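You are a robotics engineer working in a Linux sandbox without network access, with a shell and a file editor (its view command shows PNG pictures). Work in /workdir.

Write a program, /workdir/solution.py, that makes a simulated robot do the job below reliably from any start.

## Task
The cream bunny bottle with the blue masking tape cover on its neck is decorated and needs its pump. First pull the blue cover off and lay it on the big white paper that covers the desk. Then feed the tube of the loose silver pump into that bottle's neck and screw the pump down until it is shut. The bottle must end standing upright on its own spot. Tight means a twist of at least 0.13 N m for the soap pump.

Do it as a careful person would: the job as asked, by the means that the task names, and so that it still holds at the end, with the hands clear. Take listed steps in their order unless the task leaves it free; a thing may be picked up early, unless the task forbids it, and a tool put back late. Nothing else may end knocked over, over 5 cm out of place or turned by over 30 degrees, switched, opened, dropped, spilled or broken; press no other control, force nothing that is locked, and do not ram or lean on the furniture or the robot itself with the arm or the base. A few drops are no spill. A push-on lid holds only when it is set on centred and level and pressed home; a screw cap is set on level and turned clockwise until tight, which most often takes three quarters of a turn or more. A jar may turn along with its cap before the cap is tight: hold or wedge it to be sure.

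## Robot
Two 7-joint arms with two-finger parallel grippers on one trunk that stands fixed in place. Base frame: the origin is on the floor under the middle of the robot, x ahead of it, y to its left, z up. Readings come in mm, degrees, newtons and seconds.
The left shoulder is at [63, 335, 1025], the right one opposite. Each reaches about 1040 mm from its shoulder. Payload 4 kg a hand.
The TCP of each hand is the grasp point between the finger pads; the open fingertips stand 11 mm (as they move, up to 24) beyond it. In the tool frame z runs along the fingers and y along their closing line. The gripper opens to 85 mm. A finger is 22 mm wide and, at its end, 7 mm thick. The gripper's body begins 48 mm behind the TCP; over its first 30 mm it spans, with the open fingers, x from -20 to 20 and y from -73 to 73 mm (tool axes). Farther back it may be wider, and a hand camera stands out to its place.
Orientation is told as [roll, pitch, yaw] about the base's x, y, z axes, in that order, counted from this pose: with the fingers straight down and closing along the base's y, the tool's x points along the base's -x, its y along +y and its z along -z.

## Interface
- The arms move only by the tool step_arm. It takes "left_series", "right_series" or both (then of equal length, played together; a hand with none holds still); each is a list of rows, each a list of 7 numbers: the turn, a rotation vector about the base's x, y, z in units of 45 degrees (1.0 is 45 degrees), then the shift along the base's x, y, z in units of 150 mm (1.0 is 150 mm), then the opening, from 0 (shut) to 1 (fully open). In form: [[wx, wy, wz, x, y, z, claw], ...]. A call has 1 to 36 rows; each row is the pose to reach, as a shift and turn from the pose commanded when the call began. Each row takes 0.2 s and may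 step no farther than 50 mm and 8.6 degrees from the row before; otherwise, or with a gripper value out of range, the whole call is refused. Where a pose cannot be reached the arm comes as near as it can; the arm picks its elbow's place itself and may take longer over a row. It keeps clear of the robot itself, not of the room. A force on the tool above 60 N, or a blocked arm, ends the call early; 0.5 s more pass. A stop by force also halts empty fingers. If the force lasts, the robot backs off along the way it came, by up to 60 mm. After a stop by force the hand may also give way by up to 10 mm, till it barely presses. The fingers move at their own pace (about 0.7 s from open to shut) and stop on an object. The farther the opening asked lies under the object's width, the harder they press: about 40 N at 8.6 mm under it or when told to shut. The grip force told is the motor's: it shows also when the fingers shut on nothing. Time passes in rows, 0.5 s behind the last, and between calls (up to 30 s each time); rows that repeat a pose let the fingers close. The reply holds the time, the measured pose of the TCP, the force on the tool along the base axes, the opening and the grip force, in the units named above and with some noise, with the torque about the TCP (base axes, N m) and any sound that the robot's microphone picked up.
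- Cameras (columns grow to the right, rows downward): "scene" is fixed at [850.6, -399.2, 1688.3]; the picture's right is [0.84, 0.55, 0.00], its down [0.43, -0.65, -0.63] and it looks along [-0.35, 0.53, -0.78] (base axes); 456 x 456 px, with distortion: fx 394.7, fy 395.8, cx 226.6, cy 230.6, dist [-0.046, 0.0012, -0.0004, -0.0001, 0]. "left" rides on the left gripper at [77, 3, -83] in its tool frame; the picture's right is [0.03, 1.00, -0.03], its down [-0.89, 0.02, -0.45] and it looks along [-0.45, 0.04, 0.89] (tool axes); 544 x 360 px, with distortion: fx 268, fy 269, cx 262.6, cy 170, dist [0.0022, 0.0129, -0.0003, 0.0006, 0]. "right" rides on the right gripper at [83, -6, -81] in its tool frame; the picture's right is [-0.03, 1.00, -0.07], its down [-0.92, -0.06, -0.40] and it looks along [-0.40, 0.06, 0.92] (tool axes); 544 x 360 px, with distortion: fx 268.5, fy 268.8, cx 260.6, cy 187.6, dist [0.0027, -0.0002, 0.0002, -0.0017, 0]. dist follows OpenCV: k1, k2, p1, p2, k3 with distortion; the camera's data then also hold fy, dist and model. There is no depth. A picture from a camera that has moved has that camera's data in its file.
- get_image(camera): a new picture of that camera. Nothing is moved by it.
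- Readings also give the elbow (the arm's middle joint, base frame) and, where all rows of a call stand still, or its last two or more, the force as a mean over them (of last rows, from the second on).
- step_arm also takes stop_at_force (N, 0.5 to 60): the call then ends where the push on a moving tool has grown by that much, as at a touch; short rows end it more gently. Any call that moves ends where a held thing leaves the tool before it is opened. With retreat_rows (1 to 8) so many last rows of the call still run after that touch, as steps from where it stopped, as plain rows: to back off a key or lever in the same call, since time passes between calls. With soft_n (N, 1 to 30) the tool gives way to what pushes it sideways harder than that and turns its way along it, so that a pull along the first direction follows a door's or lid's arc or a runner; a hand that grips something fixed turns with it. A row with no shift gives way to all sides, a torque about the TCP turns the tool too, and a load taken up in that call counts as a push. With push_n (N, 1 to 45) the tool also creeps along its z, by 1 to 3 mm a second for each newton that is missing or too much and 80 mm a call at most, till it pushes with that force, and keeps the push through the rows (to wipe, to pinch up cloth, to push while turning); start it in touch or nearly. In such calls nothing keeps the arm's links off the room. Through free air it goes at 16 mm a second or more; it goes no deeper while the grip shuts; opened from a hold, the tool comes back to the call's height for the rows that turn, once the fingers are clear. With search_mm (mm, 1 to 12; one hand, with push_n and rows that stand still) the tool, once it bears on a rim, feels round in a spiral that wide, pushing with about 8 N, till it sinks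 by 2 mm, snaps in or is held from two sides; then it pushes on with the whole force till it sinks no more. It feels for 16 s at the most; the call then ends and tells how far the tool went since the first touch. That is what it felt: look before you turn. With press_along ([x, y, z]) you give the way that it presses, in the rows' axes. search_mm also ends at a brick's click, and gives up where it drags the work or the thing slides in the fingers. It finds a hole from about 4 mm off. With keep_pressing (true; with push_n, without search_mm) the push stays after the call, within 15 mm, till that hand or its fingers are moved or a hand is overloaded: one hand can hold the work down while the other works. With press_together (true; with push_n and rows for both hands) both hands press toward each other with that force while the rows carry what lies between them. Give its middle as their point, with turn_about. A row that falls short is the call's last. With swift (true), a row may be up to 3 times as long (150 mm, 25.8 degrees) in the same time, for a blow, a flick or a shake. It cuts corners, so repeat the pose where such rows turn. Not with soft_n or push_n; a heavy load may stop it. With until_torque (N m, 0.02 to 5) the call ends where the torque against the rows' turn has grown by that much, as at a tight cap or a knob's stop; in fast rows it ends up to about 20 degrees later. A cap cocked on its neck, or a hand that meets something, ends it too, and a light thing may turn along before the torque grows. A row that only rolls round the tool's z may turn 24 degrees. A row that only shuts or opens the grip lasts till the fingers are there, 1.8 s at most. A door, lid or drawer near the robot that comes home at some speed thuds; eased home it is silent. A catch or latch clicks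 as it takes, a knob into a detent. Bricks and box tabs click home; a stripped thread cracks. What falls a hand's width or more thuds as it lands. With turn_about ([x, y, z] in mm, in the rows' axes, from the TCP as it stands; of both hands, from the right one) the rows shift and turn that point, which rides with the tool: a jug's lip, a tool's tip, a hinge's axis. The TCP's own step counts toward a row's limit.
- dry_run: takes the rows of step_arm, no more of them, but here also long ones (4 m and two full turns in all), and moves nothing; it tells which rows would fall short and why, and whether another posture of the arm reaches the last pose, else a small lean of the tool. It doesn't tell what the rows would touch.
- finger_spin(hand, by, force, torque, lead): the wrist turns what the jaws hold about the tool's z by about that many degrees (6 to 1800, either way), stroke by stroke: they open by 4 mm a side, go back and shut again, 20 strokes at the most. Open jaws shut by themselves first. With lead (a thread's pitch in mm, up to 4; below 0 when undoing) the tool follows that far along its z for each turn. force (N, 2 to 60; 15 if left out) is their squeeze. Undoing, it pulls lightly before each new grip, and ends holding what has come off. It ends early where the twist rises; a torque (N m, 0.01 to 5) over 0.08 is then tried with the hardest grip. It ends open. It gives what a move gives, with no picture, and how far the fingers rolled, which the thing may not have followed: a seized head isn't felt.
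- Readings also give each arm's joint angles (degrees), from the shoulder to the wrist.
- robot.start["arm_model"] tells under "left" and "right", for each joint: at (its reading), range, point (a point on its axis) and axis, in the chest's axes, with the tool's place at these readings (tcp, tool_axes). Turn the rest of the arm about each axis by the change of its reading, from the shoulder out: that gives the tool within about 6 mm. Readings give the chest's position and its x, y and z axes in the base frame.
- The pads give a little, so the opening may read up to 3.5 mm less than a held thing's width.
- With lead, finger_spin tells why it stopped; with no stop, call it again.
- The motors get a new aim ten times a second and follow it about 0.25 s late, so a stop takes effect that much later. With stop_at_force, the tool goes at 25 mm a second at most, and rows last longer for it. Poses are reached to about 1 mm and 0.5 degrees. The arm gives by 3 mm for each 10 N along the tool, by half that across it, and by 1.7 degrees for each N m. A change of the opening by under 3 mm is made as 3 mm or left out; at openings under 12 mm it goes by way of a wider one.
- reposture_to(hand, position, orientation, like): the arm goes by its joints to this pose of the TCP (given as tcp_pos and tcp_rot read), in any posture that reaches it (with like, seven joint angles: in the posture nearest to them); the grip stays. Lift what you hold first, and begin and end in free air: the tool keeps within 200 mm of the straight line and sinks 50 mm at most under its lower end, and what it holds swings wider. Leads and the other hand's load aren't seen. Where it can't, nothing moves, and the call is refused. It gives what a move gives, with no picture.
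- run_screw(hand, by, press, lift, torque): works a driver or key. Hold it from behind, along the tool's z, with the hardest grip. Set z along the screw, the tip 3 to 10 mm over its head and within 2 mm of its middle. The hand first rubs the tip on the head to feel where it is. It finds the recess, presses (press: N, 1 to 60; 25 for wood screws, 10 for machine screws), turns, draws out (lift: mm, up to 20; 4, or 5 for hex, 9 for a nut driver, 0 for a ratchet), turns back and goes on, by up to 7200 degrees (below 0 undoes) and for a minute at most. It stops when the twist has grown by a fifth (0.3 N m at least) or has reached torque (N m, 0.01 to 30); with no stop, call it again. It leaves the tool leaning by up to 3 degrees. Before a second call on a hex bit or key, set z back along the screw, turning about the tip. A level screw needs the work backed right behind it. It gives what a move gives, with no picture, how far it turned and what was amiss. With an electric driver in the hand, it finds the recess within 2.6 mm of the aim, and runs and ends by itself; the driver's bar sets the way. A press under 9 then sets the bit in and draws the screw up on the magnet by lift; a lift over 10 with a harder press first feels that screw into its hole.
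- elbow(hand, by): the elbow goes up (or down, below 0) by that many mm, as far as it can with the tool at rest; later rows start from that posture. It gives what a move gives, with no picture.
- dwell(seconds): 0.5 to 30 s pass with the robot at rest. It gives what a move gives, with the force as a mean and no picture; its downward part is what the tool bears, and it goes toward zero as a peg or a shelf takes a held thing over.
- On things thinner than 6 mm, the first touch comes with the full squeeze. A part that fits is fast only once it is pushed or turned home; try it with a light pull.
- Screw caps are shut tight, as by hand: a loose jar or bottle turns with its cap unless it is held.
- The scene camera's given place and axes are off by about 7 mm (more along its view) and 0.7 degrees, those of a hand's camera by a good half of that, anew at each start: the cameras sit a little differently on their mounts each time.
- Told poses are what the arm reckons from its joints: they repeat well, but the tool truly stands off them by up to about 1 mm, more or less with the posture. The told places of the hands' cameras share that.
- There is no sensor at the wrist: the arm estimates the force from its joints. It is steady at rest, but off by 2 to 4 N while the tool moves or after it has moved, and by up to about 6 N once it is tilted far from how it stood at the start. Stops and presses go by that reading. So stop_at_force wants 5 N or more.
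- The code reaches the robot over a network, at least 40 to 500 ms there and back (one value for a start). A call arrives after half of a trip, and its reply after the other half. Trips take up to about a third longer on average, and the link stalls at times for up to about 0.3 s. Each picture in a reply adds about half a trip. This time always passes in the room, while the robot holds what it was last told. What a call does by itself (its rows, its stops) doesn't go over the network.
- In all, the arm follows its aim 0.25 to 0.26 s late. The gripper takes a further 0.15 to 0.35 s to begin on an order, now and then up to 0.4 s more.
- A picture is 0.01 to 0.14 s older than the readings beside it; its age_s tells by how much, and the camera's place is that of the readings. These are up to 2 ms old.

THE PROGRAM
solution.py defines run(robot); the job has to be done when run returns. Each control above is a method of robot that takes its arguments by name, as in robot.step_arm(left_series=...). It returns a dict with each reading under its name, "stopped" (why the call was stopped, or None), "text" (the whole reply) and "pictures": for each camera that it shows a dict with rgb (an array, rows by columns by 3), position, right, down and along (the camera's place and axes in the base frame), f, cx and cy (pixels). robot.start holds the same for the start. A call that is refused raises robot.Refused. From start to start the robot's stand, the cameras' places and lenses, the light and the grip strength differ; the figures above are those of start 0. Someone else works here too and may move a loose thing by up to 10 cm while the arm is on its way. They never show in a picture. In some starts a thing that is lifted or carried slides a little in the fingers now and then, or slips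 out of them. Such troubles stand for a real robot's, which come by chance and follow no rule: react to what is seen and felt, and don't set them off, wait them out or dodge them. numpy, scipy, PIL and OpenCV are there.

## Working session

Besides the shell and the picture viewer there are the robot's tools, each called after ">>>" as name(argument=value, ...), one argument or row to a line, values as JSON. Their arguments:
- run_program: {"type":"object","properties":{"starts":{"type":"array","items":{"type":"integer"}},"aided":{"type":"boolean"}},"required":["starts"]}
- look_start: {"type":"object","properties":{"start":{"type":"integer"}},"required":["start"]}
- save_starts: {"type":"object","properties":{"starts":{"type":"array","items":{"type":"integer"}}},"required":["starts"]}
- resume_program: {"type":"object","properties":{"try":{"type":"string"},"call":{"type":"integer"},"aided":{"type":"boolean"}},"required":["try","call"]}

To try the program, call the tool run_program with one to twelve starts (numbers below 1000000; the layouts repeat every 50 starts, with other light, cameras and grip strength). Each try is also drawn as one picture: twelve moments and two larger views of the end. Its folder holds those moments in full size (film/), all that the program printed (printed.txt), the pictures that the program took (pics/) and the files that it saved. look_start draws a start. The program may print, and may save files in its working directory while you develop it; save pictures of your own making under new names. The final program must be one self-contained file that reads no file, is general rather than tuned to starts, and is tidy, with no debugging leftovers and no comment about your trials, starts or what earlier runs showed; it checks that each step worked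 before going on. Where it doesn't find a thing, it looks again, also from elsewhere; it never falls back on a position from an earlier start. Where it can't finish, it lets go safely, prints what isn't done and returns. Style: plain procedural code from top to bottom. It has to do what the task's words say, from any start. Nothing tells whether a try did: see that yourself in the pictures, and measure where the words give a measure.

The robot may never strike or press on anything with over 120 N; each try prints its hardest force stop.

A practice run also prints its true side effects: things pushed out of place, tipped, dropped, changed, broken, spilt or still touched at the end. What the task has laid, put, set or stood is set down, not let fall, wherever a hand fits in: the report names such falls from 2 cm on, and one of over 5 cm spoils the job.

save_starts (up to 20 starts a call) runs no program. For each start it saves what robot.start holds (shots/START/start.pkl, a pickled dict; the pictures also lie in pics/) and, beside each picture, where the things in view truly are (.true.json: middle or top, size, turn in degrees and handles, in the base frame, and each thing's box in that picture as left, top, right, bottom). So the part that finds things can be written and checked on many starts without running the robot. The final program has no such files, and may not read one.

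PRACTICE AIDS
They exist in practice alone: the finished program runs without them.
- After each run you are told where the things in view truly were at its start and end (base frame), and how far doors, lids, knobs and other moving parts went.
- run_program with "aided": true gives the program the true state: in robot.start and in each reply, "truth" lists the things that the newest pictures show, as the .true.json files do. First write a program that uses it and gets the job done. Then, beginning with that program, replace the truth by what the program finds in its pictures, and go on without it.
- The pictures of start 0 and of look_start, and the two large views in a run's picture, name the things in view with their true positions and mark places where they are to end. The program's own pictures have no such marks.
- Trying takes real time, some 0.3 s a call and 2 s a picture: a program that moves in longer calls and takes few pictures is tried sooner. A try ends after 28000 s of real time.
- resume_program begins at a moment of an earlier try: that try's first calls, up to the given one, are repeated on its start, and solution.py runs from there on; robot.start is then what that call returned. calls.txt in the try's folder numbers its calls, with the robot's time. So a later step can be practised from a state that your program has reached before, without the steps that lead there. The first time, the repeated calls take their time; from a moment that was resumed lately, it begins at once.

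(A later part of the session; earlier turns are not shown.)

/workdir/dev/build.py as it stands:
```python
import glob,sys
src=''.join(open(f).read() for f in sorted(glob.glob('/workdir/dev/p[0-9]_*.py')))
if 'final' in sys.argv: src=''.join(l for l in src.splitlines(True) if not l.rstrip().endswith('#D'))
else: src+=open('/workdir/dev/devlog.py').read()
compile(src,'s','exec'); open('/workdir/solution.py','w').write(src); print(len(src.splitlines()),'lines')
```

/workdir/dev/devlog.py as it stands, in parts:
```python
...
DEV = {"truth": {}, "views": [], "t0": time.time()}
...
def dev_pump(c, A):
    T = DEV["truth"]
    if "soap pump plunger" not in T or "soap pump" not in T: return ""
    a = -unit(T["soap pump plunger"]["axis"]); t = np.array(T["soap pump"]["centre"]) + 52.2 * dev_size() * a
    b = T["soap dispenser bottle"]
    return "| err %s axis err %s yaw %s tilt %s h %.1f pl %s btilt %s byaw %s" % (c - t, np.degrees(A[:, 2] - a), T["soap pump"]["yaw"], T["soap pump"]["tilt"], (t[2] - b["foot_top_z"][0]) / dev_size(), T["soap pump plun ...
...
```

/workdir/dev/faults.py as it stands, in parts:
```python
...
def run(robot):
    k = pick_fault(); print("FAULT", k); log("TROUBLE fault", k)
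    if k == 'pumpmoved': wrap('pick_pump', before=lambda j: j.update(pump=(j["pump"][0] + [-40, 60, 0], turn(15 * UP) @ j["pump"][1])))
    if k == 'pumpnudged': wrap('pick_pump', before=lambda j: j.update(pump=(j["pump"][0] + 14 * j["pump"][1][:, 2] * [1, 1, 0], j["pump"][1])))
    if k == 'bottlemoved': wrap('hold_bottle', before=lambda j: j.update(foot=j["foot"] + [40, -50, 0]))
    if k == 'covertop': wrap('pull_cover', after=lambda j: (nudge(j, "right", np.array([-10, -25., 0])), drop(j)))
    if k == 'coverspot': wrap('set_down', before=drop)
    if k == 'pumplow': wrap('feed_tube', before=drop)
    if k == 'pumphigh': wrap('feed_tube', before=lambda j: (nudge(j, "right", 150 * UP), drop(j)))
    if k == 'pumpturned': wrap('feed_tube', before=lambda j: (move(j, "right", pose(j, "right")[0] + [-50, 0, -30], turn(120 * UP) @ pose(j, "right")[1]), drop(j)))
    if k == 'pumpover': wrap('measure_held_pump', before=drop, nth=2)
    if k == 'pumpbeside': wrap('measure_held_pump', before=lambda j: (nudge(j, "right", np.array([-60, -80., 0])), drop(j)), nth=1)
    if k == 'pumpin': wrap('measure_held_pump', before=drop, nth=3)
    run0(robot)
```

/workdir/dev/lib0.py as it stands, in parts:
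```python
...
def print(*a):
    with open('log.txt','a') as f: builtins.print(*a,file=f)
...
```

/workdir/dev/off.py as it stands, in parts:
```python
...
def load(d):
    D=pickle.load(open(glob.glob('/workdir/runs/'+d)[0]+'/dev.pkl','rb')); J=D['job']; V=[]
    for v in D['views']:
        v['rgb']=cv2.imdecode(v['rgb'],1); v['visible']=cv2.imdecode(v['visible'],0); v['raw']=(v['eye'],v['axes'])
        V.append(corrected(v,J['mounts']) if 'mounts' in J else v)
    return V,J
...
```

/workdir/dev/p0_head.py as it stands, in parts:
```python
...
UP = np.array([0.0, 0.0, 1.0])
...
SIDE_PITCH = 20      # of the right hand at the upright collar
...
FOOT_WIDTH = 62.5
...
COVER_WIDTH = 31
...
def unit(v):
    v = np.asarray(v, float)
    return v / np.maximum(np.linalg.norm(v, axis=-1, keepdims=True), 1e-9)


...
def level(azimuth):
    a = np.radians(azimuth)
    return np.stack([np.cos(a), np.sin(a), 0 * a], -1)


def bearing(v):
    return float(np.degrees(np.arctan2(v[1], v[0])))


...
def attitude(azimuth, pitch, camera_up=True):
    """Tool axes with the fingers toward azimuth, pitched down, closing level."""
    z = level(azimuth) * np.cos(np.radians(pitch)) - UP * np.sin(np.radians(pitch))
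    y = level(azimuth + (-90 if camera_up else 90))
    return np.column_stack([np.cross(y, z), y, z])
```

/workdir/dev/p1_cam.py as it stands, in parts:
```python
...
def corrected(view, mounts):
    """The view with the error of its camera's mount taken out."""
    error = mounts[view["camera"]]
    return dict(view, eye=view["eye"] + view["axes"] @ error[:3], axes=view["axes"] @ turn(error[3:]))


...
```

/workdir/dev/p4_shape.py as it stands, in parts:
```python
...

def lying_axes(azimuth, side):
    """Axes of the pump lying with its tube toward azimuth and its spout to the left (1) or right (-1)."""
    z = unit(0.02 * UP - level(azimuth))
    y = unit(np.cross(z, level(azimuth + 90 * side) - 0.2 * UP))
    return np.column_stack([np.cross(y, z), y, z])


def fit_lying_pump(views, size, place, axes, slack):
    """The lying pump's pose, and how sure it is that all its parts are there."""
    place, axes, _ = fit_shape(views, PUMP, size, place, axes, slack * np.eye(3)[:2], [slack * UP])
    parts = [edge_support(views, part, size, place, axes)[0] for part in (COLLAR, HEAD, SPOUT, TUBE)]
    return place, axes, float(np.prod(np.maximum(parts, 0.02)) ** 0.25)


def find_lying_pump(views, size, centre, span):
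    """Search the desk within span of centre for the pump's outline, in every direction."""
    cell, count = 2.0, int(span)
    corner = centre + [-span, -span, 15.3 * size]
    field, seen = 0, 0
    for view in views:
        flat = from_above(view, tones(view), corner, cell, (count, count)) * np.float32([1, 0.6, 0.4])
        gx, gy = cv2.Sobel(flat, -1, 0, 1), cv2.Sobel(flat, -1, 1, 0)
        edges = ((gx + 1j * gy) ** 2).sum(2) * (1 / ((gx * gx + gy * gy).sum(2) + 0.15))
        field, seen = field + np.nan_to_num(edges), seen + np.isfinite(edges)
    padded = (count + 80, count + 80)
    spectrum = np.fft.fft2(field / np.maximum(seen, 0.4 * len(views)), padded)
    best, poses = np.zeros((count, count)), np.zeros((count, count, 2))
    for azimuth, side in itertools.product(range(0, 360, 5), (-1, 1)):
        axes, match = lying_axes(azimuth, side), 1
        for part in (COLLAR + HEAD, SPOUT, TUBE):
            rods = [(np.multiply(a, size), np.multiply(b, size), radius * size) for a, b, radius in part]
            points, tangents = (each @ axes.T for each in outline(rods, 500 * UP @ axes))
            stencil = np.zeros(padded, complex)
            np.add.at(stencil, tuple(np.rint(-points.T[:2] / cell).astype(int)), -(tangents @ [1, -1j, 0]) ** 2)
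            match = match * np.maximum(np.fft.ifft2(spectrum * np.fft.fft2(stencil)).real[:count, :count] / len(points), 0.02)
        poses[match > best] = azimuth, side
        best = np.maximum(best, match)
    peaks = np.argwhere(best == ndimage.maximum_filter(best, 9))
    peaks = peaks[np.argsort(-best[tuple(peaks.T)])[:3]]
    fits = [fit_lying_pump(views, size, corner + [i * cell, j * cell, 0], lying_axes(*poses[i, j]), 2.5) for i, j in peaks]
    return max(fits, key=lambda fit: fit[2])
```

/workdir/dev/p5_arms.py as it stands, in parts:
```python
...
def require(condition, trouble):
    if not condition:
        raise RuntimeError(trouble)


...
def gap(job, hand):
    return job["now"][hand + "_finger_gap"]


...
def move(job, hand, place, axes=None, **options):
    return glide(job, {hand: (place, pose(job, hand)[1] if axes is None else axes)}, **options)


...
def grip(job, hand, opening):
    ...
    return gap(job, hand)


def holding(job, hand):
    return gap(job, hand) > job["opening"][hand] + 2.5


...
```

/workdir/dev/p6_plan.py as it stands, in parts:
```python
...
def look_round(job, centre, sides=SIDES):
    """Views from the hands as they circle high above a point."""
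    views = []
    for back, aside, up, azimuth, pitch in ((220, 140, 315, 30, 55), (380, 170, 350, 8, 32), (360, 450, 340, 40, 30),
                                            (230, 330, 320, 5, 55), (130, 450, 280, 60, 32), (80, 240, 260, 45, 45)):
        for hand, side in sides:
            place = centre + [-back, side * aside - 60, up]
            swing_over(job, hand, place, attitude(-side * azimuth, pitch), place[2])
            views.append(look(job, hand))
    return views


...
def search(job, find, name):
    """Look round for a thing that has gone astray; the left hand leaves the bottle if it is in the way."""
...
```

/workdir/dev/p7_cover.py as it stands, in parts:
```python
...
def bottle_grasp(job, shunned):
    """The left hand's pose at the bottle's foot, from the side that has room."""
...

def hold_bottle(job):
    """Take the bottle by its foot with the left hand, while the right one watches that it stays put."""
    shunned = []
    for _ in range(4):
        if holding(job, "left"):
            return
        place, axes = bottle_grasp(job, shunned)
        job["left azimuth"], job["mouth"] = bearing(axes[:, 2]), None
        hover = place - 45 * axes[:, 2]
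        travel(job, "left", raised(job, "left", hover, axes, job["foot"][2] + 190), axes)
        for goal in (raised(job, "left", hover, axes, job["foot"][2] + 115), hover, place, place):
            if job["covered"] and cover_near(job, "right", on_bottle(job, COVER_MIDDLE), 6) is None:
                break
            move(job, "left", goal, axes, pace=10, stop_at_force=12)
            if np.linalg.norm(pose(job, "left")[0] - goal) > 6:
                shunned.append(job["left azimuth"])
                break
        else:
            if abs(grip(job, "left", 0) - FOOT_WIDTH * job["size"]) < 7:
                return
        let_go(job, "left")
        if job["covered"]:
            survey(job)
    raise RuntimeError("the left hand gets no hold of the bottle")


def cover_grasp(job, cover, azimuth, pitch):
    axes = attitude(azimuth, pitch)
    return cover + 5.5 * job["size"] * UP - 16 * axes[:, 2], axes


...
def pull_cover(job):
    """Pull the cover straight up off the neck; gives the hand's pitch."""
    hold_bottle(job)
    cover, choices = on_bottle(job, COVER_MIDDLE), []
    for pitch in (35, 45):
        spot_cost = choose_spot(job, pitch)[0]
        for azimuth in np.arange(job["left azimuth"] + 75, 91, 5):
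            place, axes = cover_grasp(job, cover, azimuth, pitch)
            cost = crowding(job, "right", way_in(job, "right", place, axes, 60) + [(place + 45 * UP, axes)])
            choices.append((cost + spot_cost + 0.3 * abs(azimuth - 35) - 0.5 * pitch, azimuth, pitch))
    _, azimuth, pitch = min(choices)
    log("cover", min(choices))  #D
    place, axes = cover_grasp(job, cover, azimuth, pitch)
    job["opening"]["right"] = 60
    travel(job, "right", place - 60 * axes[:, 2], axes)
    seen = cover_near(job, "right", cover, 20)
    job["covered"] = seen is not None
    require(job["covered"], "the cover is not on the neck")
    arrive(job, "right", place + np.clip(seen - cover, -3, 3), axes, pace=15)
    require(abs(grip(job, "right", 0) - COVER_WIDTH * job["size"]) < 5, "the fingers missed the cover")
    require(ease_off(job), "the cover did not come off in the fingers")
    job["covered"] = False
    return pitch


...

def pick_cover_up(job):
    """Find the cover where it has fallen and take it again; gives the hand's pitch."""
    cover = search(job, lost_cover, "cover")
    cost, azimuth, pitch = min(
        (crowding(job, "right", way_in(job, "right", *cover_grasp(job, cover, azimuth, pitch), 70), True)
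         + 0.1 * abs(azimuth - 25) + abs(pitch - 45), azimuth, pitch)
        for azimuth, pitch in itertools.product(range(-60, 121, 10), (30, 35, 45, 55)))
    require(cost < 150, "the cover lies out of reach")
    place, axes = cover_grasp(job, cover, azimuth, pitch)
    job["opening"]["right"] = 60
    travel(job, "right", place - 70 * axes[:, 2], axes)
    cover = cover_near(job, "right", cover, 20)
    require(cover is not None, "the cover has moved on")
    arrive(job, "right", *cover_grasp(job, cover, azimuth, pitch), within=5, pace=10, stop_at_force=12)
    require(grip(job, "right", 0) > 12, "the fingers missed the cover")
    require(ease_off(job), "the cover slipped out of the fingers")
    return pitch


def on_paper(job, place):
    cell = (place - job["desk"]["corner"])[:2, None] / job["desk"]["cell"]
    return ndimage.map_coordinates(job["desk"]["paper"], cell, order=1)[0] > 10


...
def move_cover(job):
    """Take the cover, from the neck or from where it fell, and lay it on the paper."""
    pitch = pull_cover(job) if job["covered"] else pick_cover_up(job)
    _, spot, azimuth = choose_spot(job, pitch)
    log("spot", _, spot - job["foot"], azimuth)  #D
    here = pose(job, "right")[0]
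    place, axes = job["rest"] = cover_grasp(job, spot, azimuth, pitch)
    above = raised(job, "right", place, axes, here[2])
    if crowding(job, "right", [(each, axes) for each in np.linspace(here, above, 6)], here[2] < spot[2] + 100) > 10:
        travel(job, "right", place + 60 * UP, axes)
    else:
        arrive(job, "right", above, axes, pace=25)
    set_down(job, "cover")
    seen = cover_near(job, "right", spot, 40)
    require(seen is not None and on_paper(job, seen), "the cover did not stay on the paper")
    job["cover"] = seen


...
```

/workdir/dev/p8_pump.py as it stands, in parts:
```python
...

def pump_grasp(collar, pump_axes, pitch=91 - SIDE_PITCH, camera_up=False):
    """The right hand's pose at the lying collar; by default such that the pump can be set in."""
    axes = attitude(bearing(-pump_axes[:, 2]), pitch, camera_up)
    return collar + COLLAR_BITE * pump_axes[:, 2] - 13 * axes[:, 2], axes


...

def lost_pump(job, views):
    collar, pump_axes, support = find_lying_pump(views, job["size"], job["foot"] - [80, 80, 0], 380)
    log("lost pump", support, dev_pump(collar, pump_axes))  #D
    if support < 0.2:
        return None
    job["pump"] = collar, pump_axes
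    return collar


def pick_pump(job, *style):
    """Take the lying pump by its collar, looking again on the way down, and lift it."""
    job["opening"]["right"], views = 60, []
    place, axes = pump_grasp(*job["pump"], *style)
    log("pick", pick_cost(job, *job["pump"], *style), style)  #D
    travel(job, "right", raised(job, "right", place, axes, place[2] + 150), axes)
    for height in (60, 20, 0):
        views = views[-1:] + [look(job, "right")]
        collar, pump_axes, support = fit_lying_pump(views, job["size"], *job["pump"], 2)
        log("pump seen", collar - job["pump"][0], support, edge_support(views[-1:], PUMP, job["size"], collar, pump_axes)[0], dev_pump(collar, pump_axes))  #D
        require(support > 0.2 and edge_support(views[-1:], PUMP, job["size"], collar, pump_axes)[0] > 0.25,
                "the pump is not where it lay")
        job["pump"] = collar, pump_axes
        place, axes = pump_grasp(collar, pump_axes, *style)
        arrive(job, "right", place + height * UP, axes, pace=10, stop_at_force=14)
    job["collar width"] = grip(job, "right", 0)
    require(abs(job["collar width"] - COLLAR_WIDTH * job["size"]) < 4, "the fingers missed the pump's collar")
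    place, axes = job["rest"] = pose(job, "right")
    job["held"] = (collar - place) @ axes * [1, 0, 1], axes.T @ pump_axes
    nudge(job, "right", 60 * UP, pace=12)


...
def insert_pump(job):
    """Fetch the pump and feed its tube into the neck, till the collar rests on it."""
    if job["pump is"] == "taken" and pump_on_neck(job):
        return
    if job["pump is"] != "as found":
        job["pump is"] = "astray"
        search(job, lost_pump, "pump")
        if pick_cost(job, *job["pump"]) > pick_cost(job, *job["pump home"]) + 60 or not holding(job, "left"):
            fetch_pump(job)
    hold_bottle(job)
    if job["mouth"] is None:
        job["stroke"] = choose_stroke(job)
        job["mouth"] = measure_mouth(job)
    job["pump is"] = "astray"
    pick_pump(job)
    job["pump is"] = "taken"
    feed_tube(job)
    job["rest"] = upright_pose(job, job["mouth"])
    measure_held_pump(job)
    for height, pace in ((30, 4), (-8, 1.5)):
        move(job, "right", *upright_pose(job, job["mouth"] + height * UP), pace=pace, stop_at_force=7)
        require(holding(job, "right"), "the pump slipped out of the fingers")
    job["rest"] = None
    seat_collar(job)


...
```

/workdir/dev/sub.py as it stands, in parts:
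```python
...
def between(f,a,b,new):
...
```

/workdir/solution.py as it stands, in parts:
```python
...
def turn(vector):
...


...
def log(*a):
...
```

View /workdir/dev/t.png

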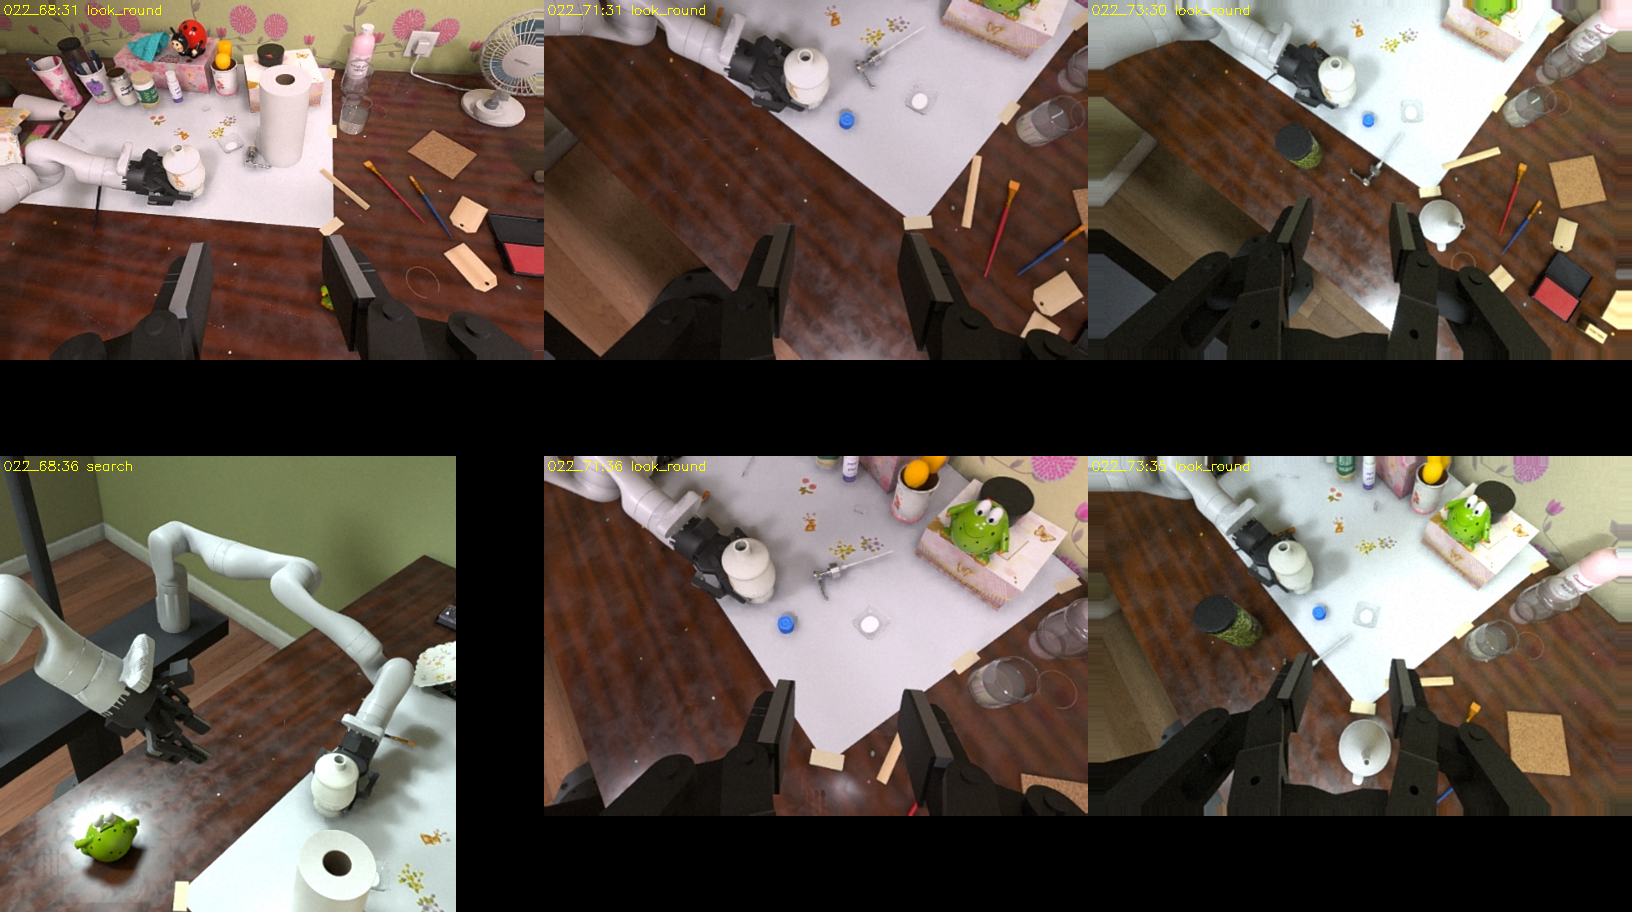

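```bash
cd /workdir && cat > /tmp/ed.py <<'E'
import sys; sys.path.insert(0,'/workdir/dev'); from sub import *
D='/workdir/dev/'
sub(D+'p4_shape.py','''def lying_axes(azimuth, side):''','''def lying_axes(azimuth, side, slope=0.02):''','z = unit(0.02 * UP - level(azimuth))','z = unit(slope * UP - level(azimuth))',
'''[:3]]
    fits = [fit_lying_pump(views, size, corner + [i * cell, j * cell, 0], lying_axes(*poses[i, j]), 2.5) for i, j in peaks]''',
'''[:4]]
    # The pump rests on its collar and either on the end of its tube or on its head.
    fits = [fit_lying_pump(views, size, corner + [i * cell, j * cell, 0], lying_axes(*poses[i, j], slope), 2.5)
            for (i, j), slope in itertools.product(peaks, (0.02, -0.14))]''')
sub(D+'p5_arms.py','job["opening"][hand] + 2.5','job["opening"][hand] + 1.2',
'''def holding(job''','''def pinch(job, widest, squeeze):
    """Feel for the width of a frail thing, hold it with the opening just under that, and give the width."""
    for opening in np.arange(widest, 14, -1.5):
        grip(job, "right", opening + 5)
        width = grip(job, "right", opening)
        if job["now"]["right_gripper_force"] > 2:
            grip(job, "right", width + 3)
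            return grip(job, "right", width - squeeze)
    return 0


def holding(job''')
sub(D+'p6_plan.py','''            place = centre + [-back''','''            if gap(job, hand) < 80:
                grip(job, hand, 85)
            place = centre + [-back''')
sub(D+'p7_cover.py','''    shunned = []
    for _ in range(4):
        if holding(job, "left"):
            return
''','''    if holding(job, "left"):
        return
    shunned = []
    for _ in range(4):
''','''def cover_grasp(''','''def settle_bottle(job):
    """Loosen the left grip for a moment, so that the bottle stands flat again after a pull."""
    for _ in range(2):
        grip(job, "left", gap(job, "left") + 4)
    move(job, "left", *job["left grasp"], pace=2, stop_at_force=12)
    require(abs(grip(job, "left", 0) - FOOT_WIDTH * job["size"]) < 7, "the bottle has left the hand")


def cover_grasp(''','place, axes = bottle_grasp(job, shunned)','place, axes = job["left grasp"] = bottle_grasp(job, shunned)',
'''    require(abs(grip(job, "right", 0) - COVER_WIDTH * job["size"]) < 5, "the fingers missed the cover")''',
'''    width = COVER_WIDTH * job["size"]
    require(abs(pinch(job, width + 1, 3.3) - width) < 5, "the fingers missed the cover")''',
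'''    require(grip(job, "right", 0) > 12, "the fingers missed the cover")''','''    require(pinch(job, 1.25 * COVER_WIDTH * job["size"], 2.2), "the fingers missed the cover")''',
'''def pick_cover_up(job):
    """Find the cover where it has fallen and take it again; gives the hand's pitch."""
    cover = search(job, lost_cover, "cover")''','''def pick_cover_up(job):
    """Find the cover where it has fallen and take it again; gives the hand's pitch, None if it is out of reach."""
    cover = job["cover"] = search(job, lost_cover, "cover")''','''    require(cost < 150, "the cover lies out of reach")
''','''    if cost > 150:
        return None
''','''else pick_cover_up(job)
''','''else pick_cover_up(job)
    if pitch is None:
        require(on_paper(job, job["cover"]), "the cover has fallen out of reach")
        print("The cover has fallen onto the paper, out of reach, and is left there.")
        return
''','''    return ndimage.map_coordinates(job["desk"]["paper"], cell, order=1)[0] > 10''','''    return place[2] < job["foot"][2] + 25 and ndimage.map_coordinates(job["desk"]["paper"], cell, order=1)[0] > 10''')
sub(D+'p7_cover.py','''    if holding(job, "left"):
        return
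    shunned''','''    if holding(job, "left"):
        return settle_bottle(job) if job["mouth"] is None else None
    shunned''')
sub(D+'p8_pump.py','pitch=91 - SIDE_PITCH','pitch=90 - SIDE_PITCH','attitude(bearing(-pump_axes[:, 2]), pitch, camera_up)','attitude(bearing(-pump_axes[:, 2]), pitch + np.degrees(pump_axes[2, 2]), camera_up)')
s=open(D+'p7_cover.py').read(); i=s.index('def settle_bottle'); j=s.index('def cover_grasp'); blk=s[i:j]; s=s[:i]+s[j:]; s=s.replace('def hold_bottle',blk+'def hold_bottle')
s=s.replace('''        return settle_bottle(job) if job["mouth"] is None else None
''','''        if job["mouth"] is None:
            settle_bottle(job)
        return
'''); open(D+'p7_cover.py','w').write(s)
E
python3 /tmp/ed.py && python3 dev/build.py && cat > dev/c5.py <<'E'
import sys,pickle,cv2,numpy as np,time,warnings
from multiprocessing import Pool
warnings.simplefilter('ignore')
sys.path.insert(0,'/workdir'); import solution as S
def go(a):
    r,lo,hi=a.split(':'); D=pickle.load(open('/workdir/runs/%s/dev.pkl'%r.replace('_','_start'),'rb')); j=D['job']
    V=[S.corrected(dict(v,rgb=cv2.imdecode(v['rgb'],1),visible=cv2.imdecode(v['visible'],0)),j['mounts']) for v in D['views'][int(lo):int(hi)]]
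    S.DEV['truth']=V[-1]['truth']; t=time.process_time()
    c,A,s=S.find_lying_pump(V,j['size'],j['foot']-[80,80,0],320 if lo=='0' else 380); return '%s %.2f %.2f %s %.0fs'%(a,s,A[2,2],S.dev_pump(c,A)[:60],time.process_time()-t)
if __name__=='__main__':
    for l in Pool(4).map(go,sys.argv[1:]): print(l)
E
nproc; OMP_NUM_THREADS=1 OPENBLAS_NUM_THREADS=1 python3 dev/c5.py 022_71:31:38 022_71:38:51 022_68:30:37 022_{64,66,67,68,69,70,71,72,73,74,75}:0:17
```

```text
1384 lines
2
022_71:31:38 0.17 0.02 | err [ 157.17 -255.88   -1.17] axis err [ 50.68 -81.27   9. 14s
022_71:38:51 0.17 -0.14 | err [-185.11  339.29   -1.17] axis err [ 68.5  -78.1    0. 23s
022_68:30:37 0.14 0.02 | err [  59.63 -246.22   -1.53] axis err [113.16 -15.66   1. 15s
022_64:0:17 0.23 0.02 | err [-1.45 -0.52  0.24] axis err [-0.02  0.14  0.  ] yaw - 28s
022_66:0:17 0.25 0.02 | err [-2.08  0.09 -0.3 ] axis err [-0.14  0.8  -0.  ] yaw - 27s
022_67:0:17 0.29 0.02 | err [-0.77 -0.98  0.9 ] axis err [-0.02  0.13 -0.01] yaw - 29s
022_68:0:17 0.29 0.02 | err [-1.87 -0.31 -0.66] axis err [-0.03  0.88  0.  ] yaw - 29s
022_69:0:17 0.32 0.02 | err [-2.3  -1.16 -1.04] axis err [-0.01  0.28  0.  ] yaw - 30s
022_70:0:17 0.32 0.02 | err [-1.23  1.59 -1.66] axis err [-0.02  0.8   0.  ] yaw - 28s
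022_71:0:17 0.25 0.02 | err [-0.73  0.5  -0.21] axis err [0.   0.04 0.  ] yaw -97. 27s
022_72:0:17 0.24 0.02 | err [ 0.35 -0.59 -1.65] axis err [ 0.01  0.81 -0.  ] yaw - 28s
022_73:0:17 0.23 0.02 | err [-2.47 -0.46  0.73] axis err [-0.01  0.63  0.  ] yaw - 27s
022_74:0:17 0.28 0.02 | err [-1.03  0.09  0.53] axis err [-0.    0.54  0.  ] yaw - 26s
022_75:0:17 0.25 0.02 | err [-1.84  0.    0.75] axis err [-0.03  0.77  0.  ] yaw - 26s
```

```bash
cd /workdir && cat > /tmp/ed.py <<'E'
import sys; sys.path.insert(0,'/workdir/dev'); from sub import *
D='/workdir/dev/'
between(D+'p8_pump.py','def lost_pump','def pick_pump','''def lost_pump(job, views):
    """The collar of the lying pump, or None; near its first place less proof will do."""
    home = np.r_[job["pump home"][0][:2], job["foot"][2]]
    near = find_lying_pump(views, job["size"], home, 140)
    far = find_lying_pump(views, job["size"], job["foot"] - [80, 80, 0], 380)
    log("lost pump", near[2], far[2], dev_pump(*near[:2])[:50], dev_pump(*far[:2]))  #D
    if max(near[2] + 0.03, far[2]) < 0.2:
        return None
    job["pump"] = (near if near[2] + 0.03 > far[2] else far)[:2]
    return job["pump"][0]


''')
sub(D+'faults.py','[-50, 0, -30], turn(120 * UP)','[-90, -20, -30], turn(170 * UP)')
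E
grep -q "less proof" dev/p8_pump.py || python3 /tmp/ed.py; rm -rf /tmp/fault_*; python3 dev/build.py && cat dev/faults.py >> solution.py && echo "FAULTS='pumpmoved covertop coverspot pumplow pumplow2 pumphigh pumpturned pumpturned2 covertop2 pumpover none none2'.split()" >> solution.py
```

```text
1387 lines
```

>>> run_program(
  starts=[76,77,78,79,80,81,82,83,84,85,86,87],
  aided=true,
)

```text
start 76: the program ran to its end; ended at 705 s after 324 calls; force stops 0; side effects: dispenser/tape was dropped, not set down; picture: runs/025_start76/film.png
truly, at the start (base frame, mm): soap dispenser bottle middle [757.0, 94.0, 856.0], turned -86.0 degrees; glitter jar lid middle [580.0, 61.0, 898.0], turned -73.0 degrees; glitter jar middle [580.0, 61.0, 840.0], turned -73.0 degrees; frog money bank middle [570.0, -305.0, 836.0], turned -135.0 degrees; soap pump plunger middle [603.0, -115.0, 794.0], slid to -0.0 (shut 0.0, open 12.0); masking tape cover middle [757.0, 94.0, 926.0], turned -86.0 degrees; soap pump middle [697.0, -108.0, 794.0], turned -85.0 degrees
truly, at the end (base frame, mm): soap dispenser bottle middle [757.0, 95.0, 856.0], turned -88.0 degrees
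truly, parts that move: soap pump plunger slides from 0 (shut) to 12 (open) mm: -0 at the start, -0 to -0 on the way, -0 at the end
FAULT covertop
Trying again, as the cover slipped out of the fingers
The pump is shut after 363 degrees, with 0.90 N m.
Done.

start 77: the program ran to its end; ended at 693 s after 295 calls; force stops 0; side effects: none; picture: runs/025_start77/film.png
truly, at the start (base frame, mm): soap dispenser bottle middle [805.0, 12.0, 886.0], turned -96.0 degrees; wood stain jar lid middle [605.0, 31.0, 938.0], turned -25.0 degrees; wood stain jar middle [605.0, 31.0, 874.0], turned -25.0 degrees; dark wax jar lid middle [526.0, -295.0, 899.0], turned -118.0 degrees; masking tape cover middle [805.0, 12.0, 959.0], turned -96.0 degrees; dark wax jar middle [526.0, -295.0, 855.0], turned -118.0 degrees; soap pump plunger middle [611.0, -174.0, 822.0], slid to -0.0 (shut 0.0, open 13.0)
truly, at the end (base frame, mm): soap dispenser bottle middle [804.0, 14.0, 886.0], turned -97.0 degrees; dark wax jar lid middle [526.0, -295.0, 899.0], turned -118.0 degrees; dark wax jar middle [526.0, -295.0, 855.0], turned -118.0 degrees
truly, parts that move: soap pump plunger slides from 0 (shut) to 13 (open) mm: -0 at the start, -0 to -0 on the way, -0 at the end
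FAULT pumpturned
Trying again, as the pump's collar slipped out of the fingers
The pump is shut after 363 degrees, with 1.18 N m.
Done.

start 78: the program ran to its end; ended at 616 s after 275 calls; force stops 0; side effects: dispenser/tape was dropped, not set down; picture: runs/025_start78/film.png
truly, at the start (base frame, mm): soap dispenser bottle middle [759.0, 146.0, 893.0], turned -88.0 degrees; glitter jar lid middle [606.0, 154.0, 937.0], turned -136.0 degrees; soap pump plunger middle [589.0, -70.0, 828.0], slid to -0.0 (shut 0.0, open 13.0); glitter jar middle [606.0, 154.0, 877.0], turned -136.0 degrees; soap pump middle [688.0, -66.0, 828.0], turned -88.0 degrees
truly, at the end (base frame, mm): soap dispenser bottle middle [756.0, 144.0, 893.0], turned -90.0 degrees; glitter jar lid middle [606.0, 154.0, 937.0], turned -136.0 degrees
truly, parts that move: soap pump plunger slides from 0 (shut) to 13 (open) mm: -0 at the start, -0 to -0 on the way, -0 at the end
FAULT coverspot
Trying again, as the cover slipped out of the fingers
The pump is shut after 364 degrees, with 0.82 N m.
Done.

start 79: the program ran to its end; ended at 682 s after 256 calls; force stops 0; side effects: none; picture: runs/025_start79/film.png
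truly, at the start (base frame, mm): soap dispenser bottle middle [774.0, 94.0, 875.0], turned -92.0 degrees; soap pump plunger middle [594.0, -105.0, 811.0], slid to -0.0 (shut 0.0, open 13.0); soap pump middle [691.0, -109.0, 811.0], turned -92.0 degrees; masking tape cover middle [774.0, 94.0, 948.0], turned -92.0 degrees
truly, at the end (base frame, mm): soap dispenser bottle middle [774.0, 94.0, 875.0], turned -93.0 degrees
truly, parts that move: soap pump plunger slides from 0 (shut) to 13 (open) mm: -0 at the start, -0 to -0 on the way, -0 at the end; butterfly box lid turns from 0 (shut) to 100 (open) degrees: -0 at the start, -0 to -0 on the way, -0 at the end; ink pad lid turns from 0 (shut) to 180 (open) degrees: 180 at the start, 180 to 180 on the way, 180 at the end
FAULT pumphigh
Trying again, as the pump's collar slipped out of the fingers
The pump is shut after 361 degrees, with 0.80 N m.
Done.

start 80: the program ran to its end; ended at 680 s after 311 calls; force stops 0; side effects: none; picture: runs/025_start80/film.png
truly, at the start (base frame, mm): soap dispenser bottle middle [789.0, 68.0, 888.0], turned -91.0 degrees; soap pump plunger middle [609.0, -134.0, 824.0], slid to -0.0 (shut 0.0, open 13.0); soap pump middle [707.0, -138.0, 824.0], turned -92.0 degrees; masking tape cover middle [789.0, 68.0, 961.0], turned -91.0 degrees
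truly, at the end (base frame, mm): soap dispenser bottle middle [790.0, 68.0, 888.0], turned -91.0 degrees
truly, parts that move: soap pump plunger slides from 0 (shut) to 13 (open) mm: -0 at the start, -0 to -0 on the way, -0 at the end; ink pad lid turns from 0 (shut) to 180 (open) degrees: 180 at the start, 180 to 180 on the way, 180 at the end
FAULT pumpturned
Trying again, as the pump's collar slipped out of the fingers
The pump is shut after 362 degrees, with 1.09 N m.
Done.

start 81: the program ran to its end; ended at 684 s after 271 calls; force stops 0; side effects: none; picture: runs/025_start81/film.png
truly, at the start (base frame, mm): soap dispenser bottle middle [762.0, 87.0, 879.0], turned -89.0 degrees; glitter jar lid middle [591.0, 51.0, 922.0], turned -60.0 degrees; glitter jar middle [591.0, 51.0, 863.0], turned -60.0 degrees; masking tape cover middle [762.0, 87.0, 951.0], turned -89.0 degrees; soap pump plunger middle [594.0, -122.0, 815.0], slid to -0.0 (shut 0.0, open 13.0)
truly, at the end (base frame, mm): soap dispenser bottle middle [763.0, 85.0, 879.0], turned -88.0 degrees
truly, parts that move: soap pump plunger slides from 0 (shut) to 13 (open) mm: -0 at the start, -0 to -0 on the way, -0 at the end
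FAULT pumplow
Trying again, as the pump's collar slipped out of the fingers
The pump is shut after 361 degrees, with 1.04 N m.
Done.

start 82: the program ran to its end; ended at 607 s after 308 calls; force stops 0; side effects: dispenser/tape was dropped, not set down; picture: runs/025_start82/film.png
truly, at the start (base frame, mm): soap dispenser bottle middle [846.0, 19.0, 895.0], turned -95.0 degrees; glitter jar lid middle [597.0, -10.0, 939.0], turned 129.0 degrees; glitter jar middle [597.0, -10.0, 879.0], turned 129.0 degrees; soap pump plunger middle [653.0, -175.0, 830.0], slid to -0.0 (shut 0.0, open 13.0); kitchen roll middle [714.0, -339.0, 938.0], turned -159.0 degrees; soap pump middle [751.0, -185.0, 830.0], turned -95.0 degrees
truly, at the end (base frame, mm): soap dispenser bottle middle [847.0, 20.0, 895.0], turned -96.0 degrees
truly, parts that move: soap pump plunger slides from 0 (shut) to 13 (open) mm: -0 at the start, -0 to -0 on the way, -0 at the end; ink pad lid turns from 0 (shut) to 180 (open) degrees: 180 at the start, 180 to 180 on the way, 180 at the end
FAULT covertop
Trying again, as the cover slipped out of the fingers
The pump is shut after 365 degrees, with 0.31 N m.
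Done.

start 83: the program ran to its end; ended at 714 s after 319 calls; force stops 0; side effects: none; picture: runs/025_start83/film.png
truly, at the start (base frame, mm): soap dispenser bottle middle [831.0, 46.0, 776.0], turned -90.0 degrees; kitchen roll middle [560.0, -279.0, 813.0], turned -120.0 degrees; frog money bank middle [638.0, 55.0, 760.0], turned -83.0 degrees; masking tape cover middle [831.0, 46.0, 840.0], turned -90.0 degrees; soap pump plunger middle [679.0, -133.0, 720.0], slid to -0.0 (shut 0.0, open 11.0); flat paintbrush middle [775.0, 248.0, 710.0], turned 9.0 degrees
truly, at the end (base frame, mm): soap dispenser bottle middle [832.0, 45.0, 776.0], turned -91.0 degrees
truly, parts that move: soap pump plunger slides from 0 (shut) to 11 (open) mm: -0 at the start, -0 to -0 on the way, -0 at the end
FAULT pumplow
Trying again, as the pump's collar slipped out of the fingers
The pump is shut after 362 degrees, with 0.60 N m.
Done.

start 84: the program ran to its end; ended at 493 s after 235 calls; force stops 0; side effects: none; picture: runs/025_start84/film.png
truly, at the start (base frame, mm): soap dispenser bottle middle [774.0, 124.0, 769.0], turned -87.0 degrees; wood stain jar lid middle [565.0, 114.0, 801.0], turned 52.0 degrees; wood stain jar middle [565.0, 114.0, 751.0], turned 52.0 degrees; flat paintbrush middle [653.0, 284.0, 702.0], turned -14.0 degrees; masking tape cover middle [774.0, 124.0, 833.0], turned -87.0 degrees; soap pump plunger middle [631.0, -64.0, 713.0], slid to -0.0 (shut 0.0, open 11.0); soap pump middle [717.0, -58.0, 713.0], turned -86.0 degrees
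truly, at the end (base frame, mm): soap dispenser bottle middle [776.0, 132.0, 769.0], turned -88.0 degrees
truly, parts that move: soap pump plunger slides from 0 (shut) to 11 (open) mm: -0 at the start, -0 to -0 on the way, -0 at the end; butterfly box lid turns from 0 (shut) to 100 (open) degrees: -0 at the start, -0 to -0 on the way, -0 at the end
FAULT none
The pump is shut after 363 degrees, with 1.16 N m.
Done.

start 85: the program ran to its end; ended at 599 s after 267 calls; force stops 0; side effects: none; picture: runs/025_start85/film.png
truly, at the start (base frame, mm): soap dispenser bottle middle [774.0, 133.0, 896.0], turned -86.0 degrees; wood stain jar lid middle [575.0, 101.0, 943.0], turned 68.0 degrees; soap pump plunger middle [615.0, -86.0, 831.0], slid to -0.0 (shut 0.0, open 13.0); wood stain jar middle [575.0, 101.0, 881.0], turned 68.0 degrees; soap pump middle [713.0, -80.0, 832.0], turned -86.0 degrees
truly, at the end (base frame, mm): soap dispenser bottle middle [776.0, 132.0, 896.0], turned -86.0 degrees; wood stain jar lid middle [575.0, 101.0, 943.0], turned 68.0 degrees
truly, parts that move: soap pump plunger slides from 0 (shut) to 13 (open) mm: -0 at the start, -0 to -0 on the way, -0 at the end
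FAULT pumpmoved
Trying again, as the pump is not where it lay
The pump is shut after 365 degrees, with 0.93 N m.
Done.

start 86: the program ran to its end; ended at 478 s after 234 calls; force stops 0; side effects: none; picture: runs/025_start86/film.png
truly, at the start (base frame, mm): soap dispenser bottle middle [831.0, 119.0, 805.0], turned -84.0 degrees; funnel middle [657.0, -277.0, 789.0], turned -136.0 degrees; soap pump plunger middle [693.0, -83.0, 747.0], slid to -0.0 (shut 0.0, open 12.0); masking tape cover middle [831.0, 119.0, 872.0], turned -84.0 degrees; soap pump middle [781.0, -75.0, 747.0], turned -84.0 degrees; flat paintbrush middle [784.0, 316.0, 737.0], turned -2.0 degrees
truly, at the end (base frame, mm): soap dispenser bottle middle [833.0, 115.0, 805.0], turned -87.0 degrees
truly, parts that move: soap pump plunger slides from 0 (shut) to 12 (open) mm: -0 at the start, -0 to 0.1 on the way, -0 at the end; ink pad lid turns from 0 (shut) to 180 (open) degrees: 180 at the start, 180 to 180 on the way, 180 at the end
FAULT none
The pump is shut after 363 degrees, with 0.48 N m.
Done.

start 87: the program ran to its end; ended at 593 s after 284 calls; force stops 0; side effects: none; picture: runs/025_start87/film.png
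truly, at the start (base frame, mm): soap dispenser bottle middle [790.0, 51.0, 876.0], turned -93.0 degrees; soap pump plunger middle [608.0, -143.0, 813.0], slid to -0.0 (shut 0.0, open 13.0); soap pump middle [704.0, -148.0, 813.0], turned -93.0 degrees
truly, at the end (base frame, mm): soap dispenser bottle middle [790.0, 49.0, 876.0], turned -94.0 degrees
truly, parts that move: soap pump plunger slides from 0 (shut) to 13 (open) mm: -0 at the start, -0 to -0 on the way, -0 at the end; ink pad lid turns from 0 (shut) to 180 (open) degrees: 180 at the start, 180 to 180 on the way, 180 at the end
FAULT pumpover
Trying again, as the pump's collar slipped out of the fingers
The pump is shut after 363 degrees, with 0.83 N m.
Done.
```

```bash
cd /workdir && mkdir -p dev/bak025 && cp dev/p*.py dev/bak025/; python3 dev/sum.py runs/025_* | grep -v -E "TROUBLE|search|lost|left the tool" | sed -e 's/.*start//' -e 's/ e\[[^ ]*//' -e 's/ spot[^ ]*//' -e 's/ n1//' | cut -c1-190; grep -h -B4 -A5 "^twists" runs/025_start82/log.txt | sed -e 's/ q \[.*//' -e 's/  */ /g' | cut -c1-120 | grep -E "^(turned|twists)"; for r in runs/025_*; do grep "cover seen" $r/log.txt | tail -1; done | tr -d '\n' | sed 's/cover seen right//g'; python3 - <<'E'
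import pickle,numpy as np
for r in (84,86):
  D=pickle.load(open('/workdir/runs/025_start%d/dev.pkl'%r,'rb')); last=None; print()
  for i,v in enumerate(D['views']):
    b=v['truth'].get('soap dispenser bottle'); s=(b['centre'],b['tilt'])
    if s!=last: print(i,v['where'][:12],*s,end='; ')
    last=s
E
```

```text
76 s1.07 L[0] C-12 str[78,39] mouth[0.67,0.83,-0.55,0.12] pick[9] seen0.45/0.44 slide3.2 sup0.47 off[0.59] dep[6.9,-1.9] st0.50/0.49 z-5.8 lag4 T[0.05,-0.03,0.21,0.9] h137.9 maxtilt1
       ! heard: thud
77 s1.09 L[0] C-12 str[72,21] mouth[0.68,-0.67,-1.94,-1.46] pick[19,29,19] seen0.38/0.49 slide5.4 sup0.53 off[1.02] dep[8.1,-0.8] st0.25/0.34 z-4.8 lag2 T[0.01,1.18] h137.9 maxtilt1
       ! right hand out of reach, approached as far as the arm can: row 9 (row 9: joint 7 at its end (1 is at the shoulder); short by 3.
       ! right hand out of reach, approached as far as the arm can: row 2 (row 2: joint 7 at its end (1 is at the shoulder); short by 14
       ! right hand out of reach, approached as far as the arm can: row 2 (row 2: joint 6, 7 at its end (1 is at the shoulder); short by
      REFUSED it found no way there; nothing moved [-10. 75. -91. 66. 43. 102. 143.]
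       ! right hand out of reach, approached as far as the arm can: row 4 (row 4: joint 6, 7 at its end (1 is at the shoulder); short by
78 s1.11 L[0] C-12 str[78,33] mouth[0.7,-0.31,1.61,-1.65] pick[25] seen0.55/0.52 slide2.1 sup0.34 off[0.83] dep[8.1,-1.0] st0.54/0.50 z-5.1 lag1 T[0.82] h138.1 maxtilt0
       ! heard: thud
79 s1.10 L[0] C-12 str[66,12] mouth[0.68,0.95,0.72,-2.27] pick[15,10] seen0.46/0.43 slide1.0 sup0.40 off[1.22] dep[8.8,-0.1] st0.16/0.29 z-4.2 lag0 T[0.8] h137.9 maxtilt0
       ! heard: thud
80 s1.10 L[0] C-12 str[66,12] mouth[0.68,1.5,0.9,-0.62] pick[23,41] seen0.48/0.42 slide1.2 sup0.48 off[1.21] dep[6.6,-2.9] st0.21/0.36 z-5.3 lag2 T[-0.06,0.01,0.21,1.09] h138.8 maxtilt1
       ! right hand out of reach, approached as far as the arm can: row 9 (row 9: joint 7 at its end (1 is at the shoulder); short by 4.
       ! right hand out of reach, approached as far as the arm can: row 2 (row 2: joint 7 at its end (1 is at the shoulder); short by 26
       ! right hand out of reach, approached as far as the arm can: row 1 (row 1: joint 7 at its end (1 is at the shoulder); short by 11
81 s1.09 L[0] C-12 str[78,39] mouth[0.68,0.72,-0.39,-1.02] pick[20,17] seen0.46/0.44 slide1.1 sup0.40 off[0.93] dep[8.4,-0.8] st0.24/0.48 z-4.6 lag1 T[1.04] h138.5 maxtilt1
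82 s1.12 L[0] C-12 str[43,4] mouth[0.66,1.29,-0.72,-0.99] pick[19] seen0.52/0.50 slide3.6 sup0.47 off[1.64] dep[7.9,-0.9] st0.55/0.63 z-4.8 lag3 T[0.07,0.05,0.31] h138.1 maxtilt0
       ! heard: thud
83 s0.96 L[5] C-12 str[37,16] mouth[0.7,0.8,0.31,0.18] pick[0,0] seen0.51/0.48 slide1.9 sup0.37 off[2.03] dep[7.3,-1.8] st0.14/0.19 z-4.4 lag2 T[0.6] h137.1 maxtilt1
      REFUSED it found no way there; nothing moved [ 20. 41. 0. 72. 81. -16. -75.]
84 s0.97 L[0] C-6 str[72,18] mouth[0.7,1.09,0.7,-1.05] pick[0] seen0.47/0.45 slide1.0 sup0.40 off[0.41] dep[6.8,-2.0] st0.51/0.51 z-4.5 lag2 T[0.26,1.16] h138.2 maxtilt1
85 s1.11 L[0] C-12 str[75,33] mouth[0.7,1.01,0.34,-2.42] pick[7,16] seen0.03/-0.01 slide2.3 sup0.47 off[0.83] dep[7.8,-1.1] st0.57/0.64 z-4.3 lag5 T[0.21,0.93] h138.3 maxtilt1
86 s1.00 L[6] C-11 str[66,18] mouth[0.69,1.22,-0.28,-0.17] pick[0] seen0.51/0.51 slide2.5 sup0.44 off[0.23] dep[6.8,-1.9] st0.55/0.50 z-5.0 lag1 T[0.02,0.48] h138.2 maxtilt1
87 s1.09 L[0] C-11 str[67,13] mouth[0.69,0.02,-0.32,-1.45] pick[16,46] seen0.51/0.48 slide5.6 sup0.50 off[5.85] dep[7.7,-1.4] st0.14/0.28 z-5.5 lag1 T[0.06,0.83] h138.1 maxtilt1
turned 54.84 -0.98 0.2 [5.0, 0.4, -0.6] 56.4
turned 58.84 -0.91 0.09 [4.4, 0.8, -0.4] 56.7
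twists [0.09 0.89 0.1 0.88 0.07 0.89 0.08 0.9 ]
twists [0.21 0.63 0.21 0.63 0.22 0.62 0.22 0.63]
turned 349.56 -1.15 0.04 [6.2, -0.9, 3.3] 56.5
turned 353.68 -0.94 0.14 [5.8, -0.4, 3.5] 57.1
twists [ 0. 1.05 -0.19 0.74 -0.19 0.87 -0.39 0.62]
twists [-0.15 0.68 -0.12 0.67 -0.16 0.66 -0.16 0.67]
turned 361.04 -0.65 0.04 [1.5, 0.7, 1.6] 57.1
turned 364.11 -1.81 0.84 [5.6, 1.3, -1.0] 56.7
twists [ 1.51 2.33 0.45 1.24 -0.13 0.46 -0.13 0.8 ]
twists [0.16 0.86 0.13 0.87 0.13 0.87 0.15 0.89]
 [2.64 3.   0.  ] [ 0.7  -0.04  0.  ] [-0.47  0.17  0.  ] [-0.15  0.82  0.  ] [0.54 0.68 0.  ] [ 0.28 -0.46  0.  ] [0.06 1.05 0.  ] [1.24 0.38 0.  ] [-0.15  2.13  0.  ] [0.6  0.43 0.  ] [0.15 0.85 0.  ] [0.17 0.26 0.  ]
0 first_look [774.0, 124.0, 769.0] 0; 23 measure_mout [775.0, 124.0, 769.0] 0; 33 seat_collar [775.0, 125.0, 769.0] 0; 34 measure_stan [775.0, 124.0, 769.0] 0; 35 measure_stan [777.0, 131.0, 769.0] 1; 36 measure_stan [777.0, 130.0, 769.0] 1; 40 measure_stan [777.0, 131.0, 769.0] 1; 41 measure_stan [776.0, 131.0, 770.0] 1; 42 measure_stan [776.0, 132.0, 769.0] 0; 
0 first_look [831.0, 119.0, 805.0] 0; 21 cover_near [831.0, 117.0, 806.0] 0; 22 cover_near [831.0, 117.0, 806.0] 1; 23 measure_mout [831.0, 116.0, 805.0] 0; 33 seat_collar [831.0, 116.0, 806.0] 1; 34 measure_stan [832.0, 116.0, 806.0] 1; 40 measure_stan [832.0, 115.0, 806.0] 1; 41 measure_stan [832.0, 115.0, 805.0] 0; 42 measure_stan [833.0, 115.0, 805.0] 0; 
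```

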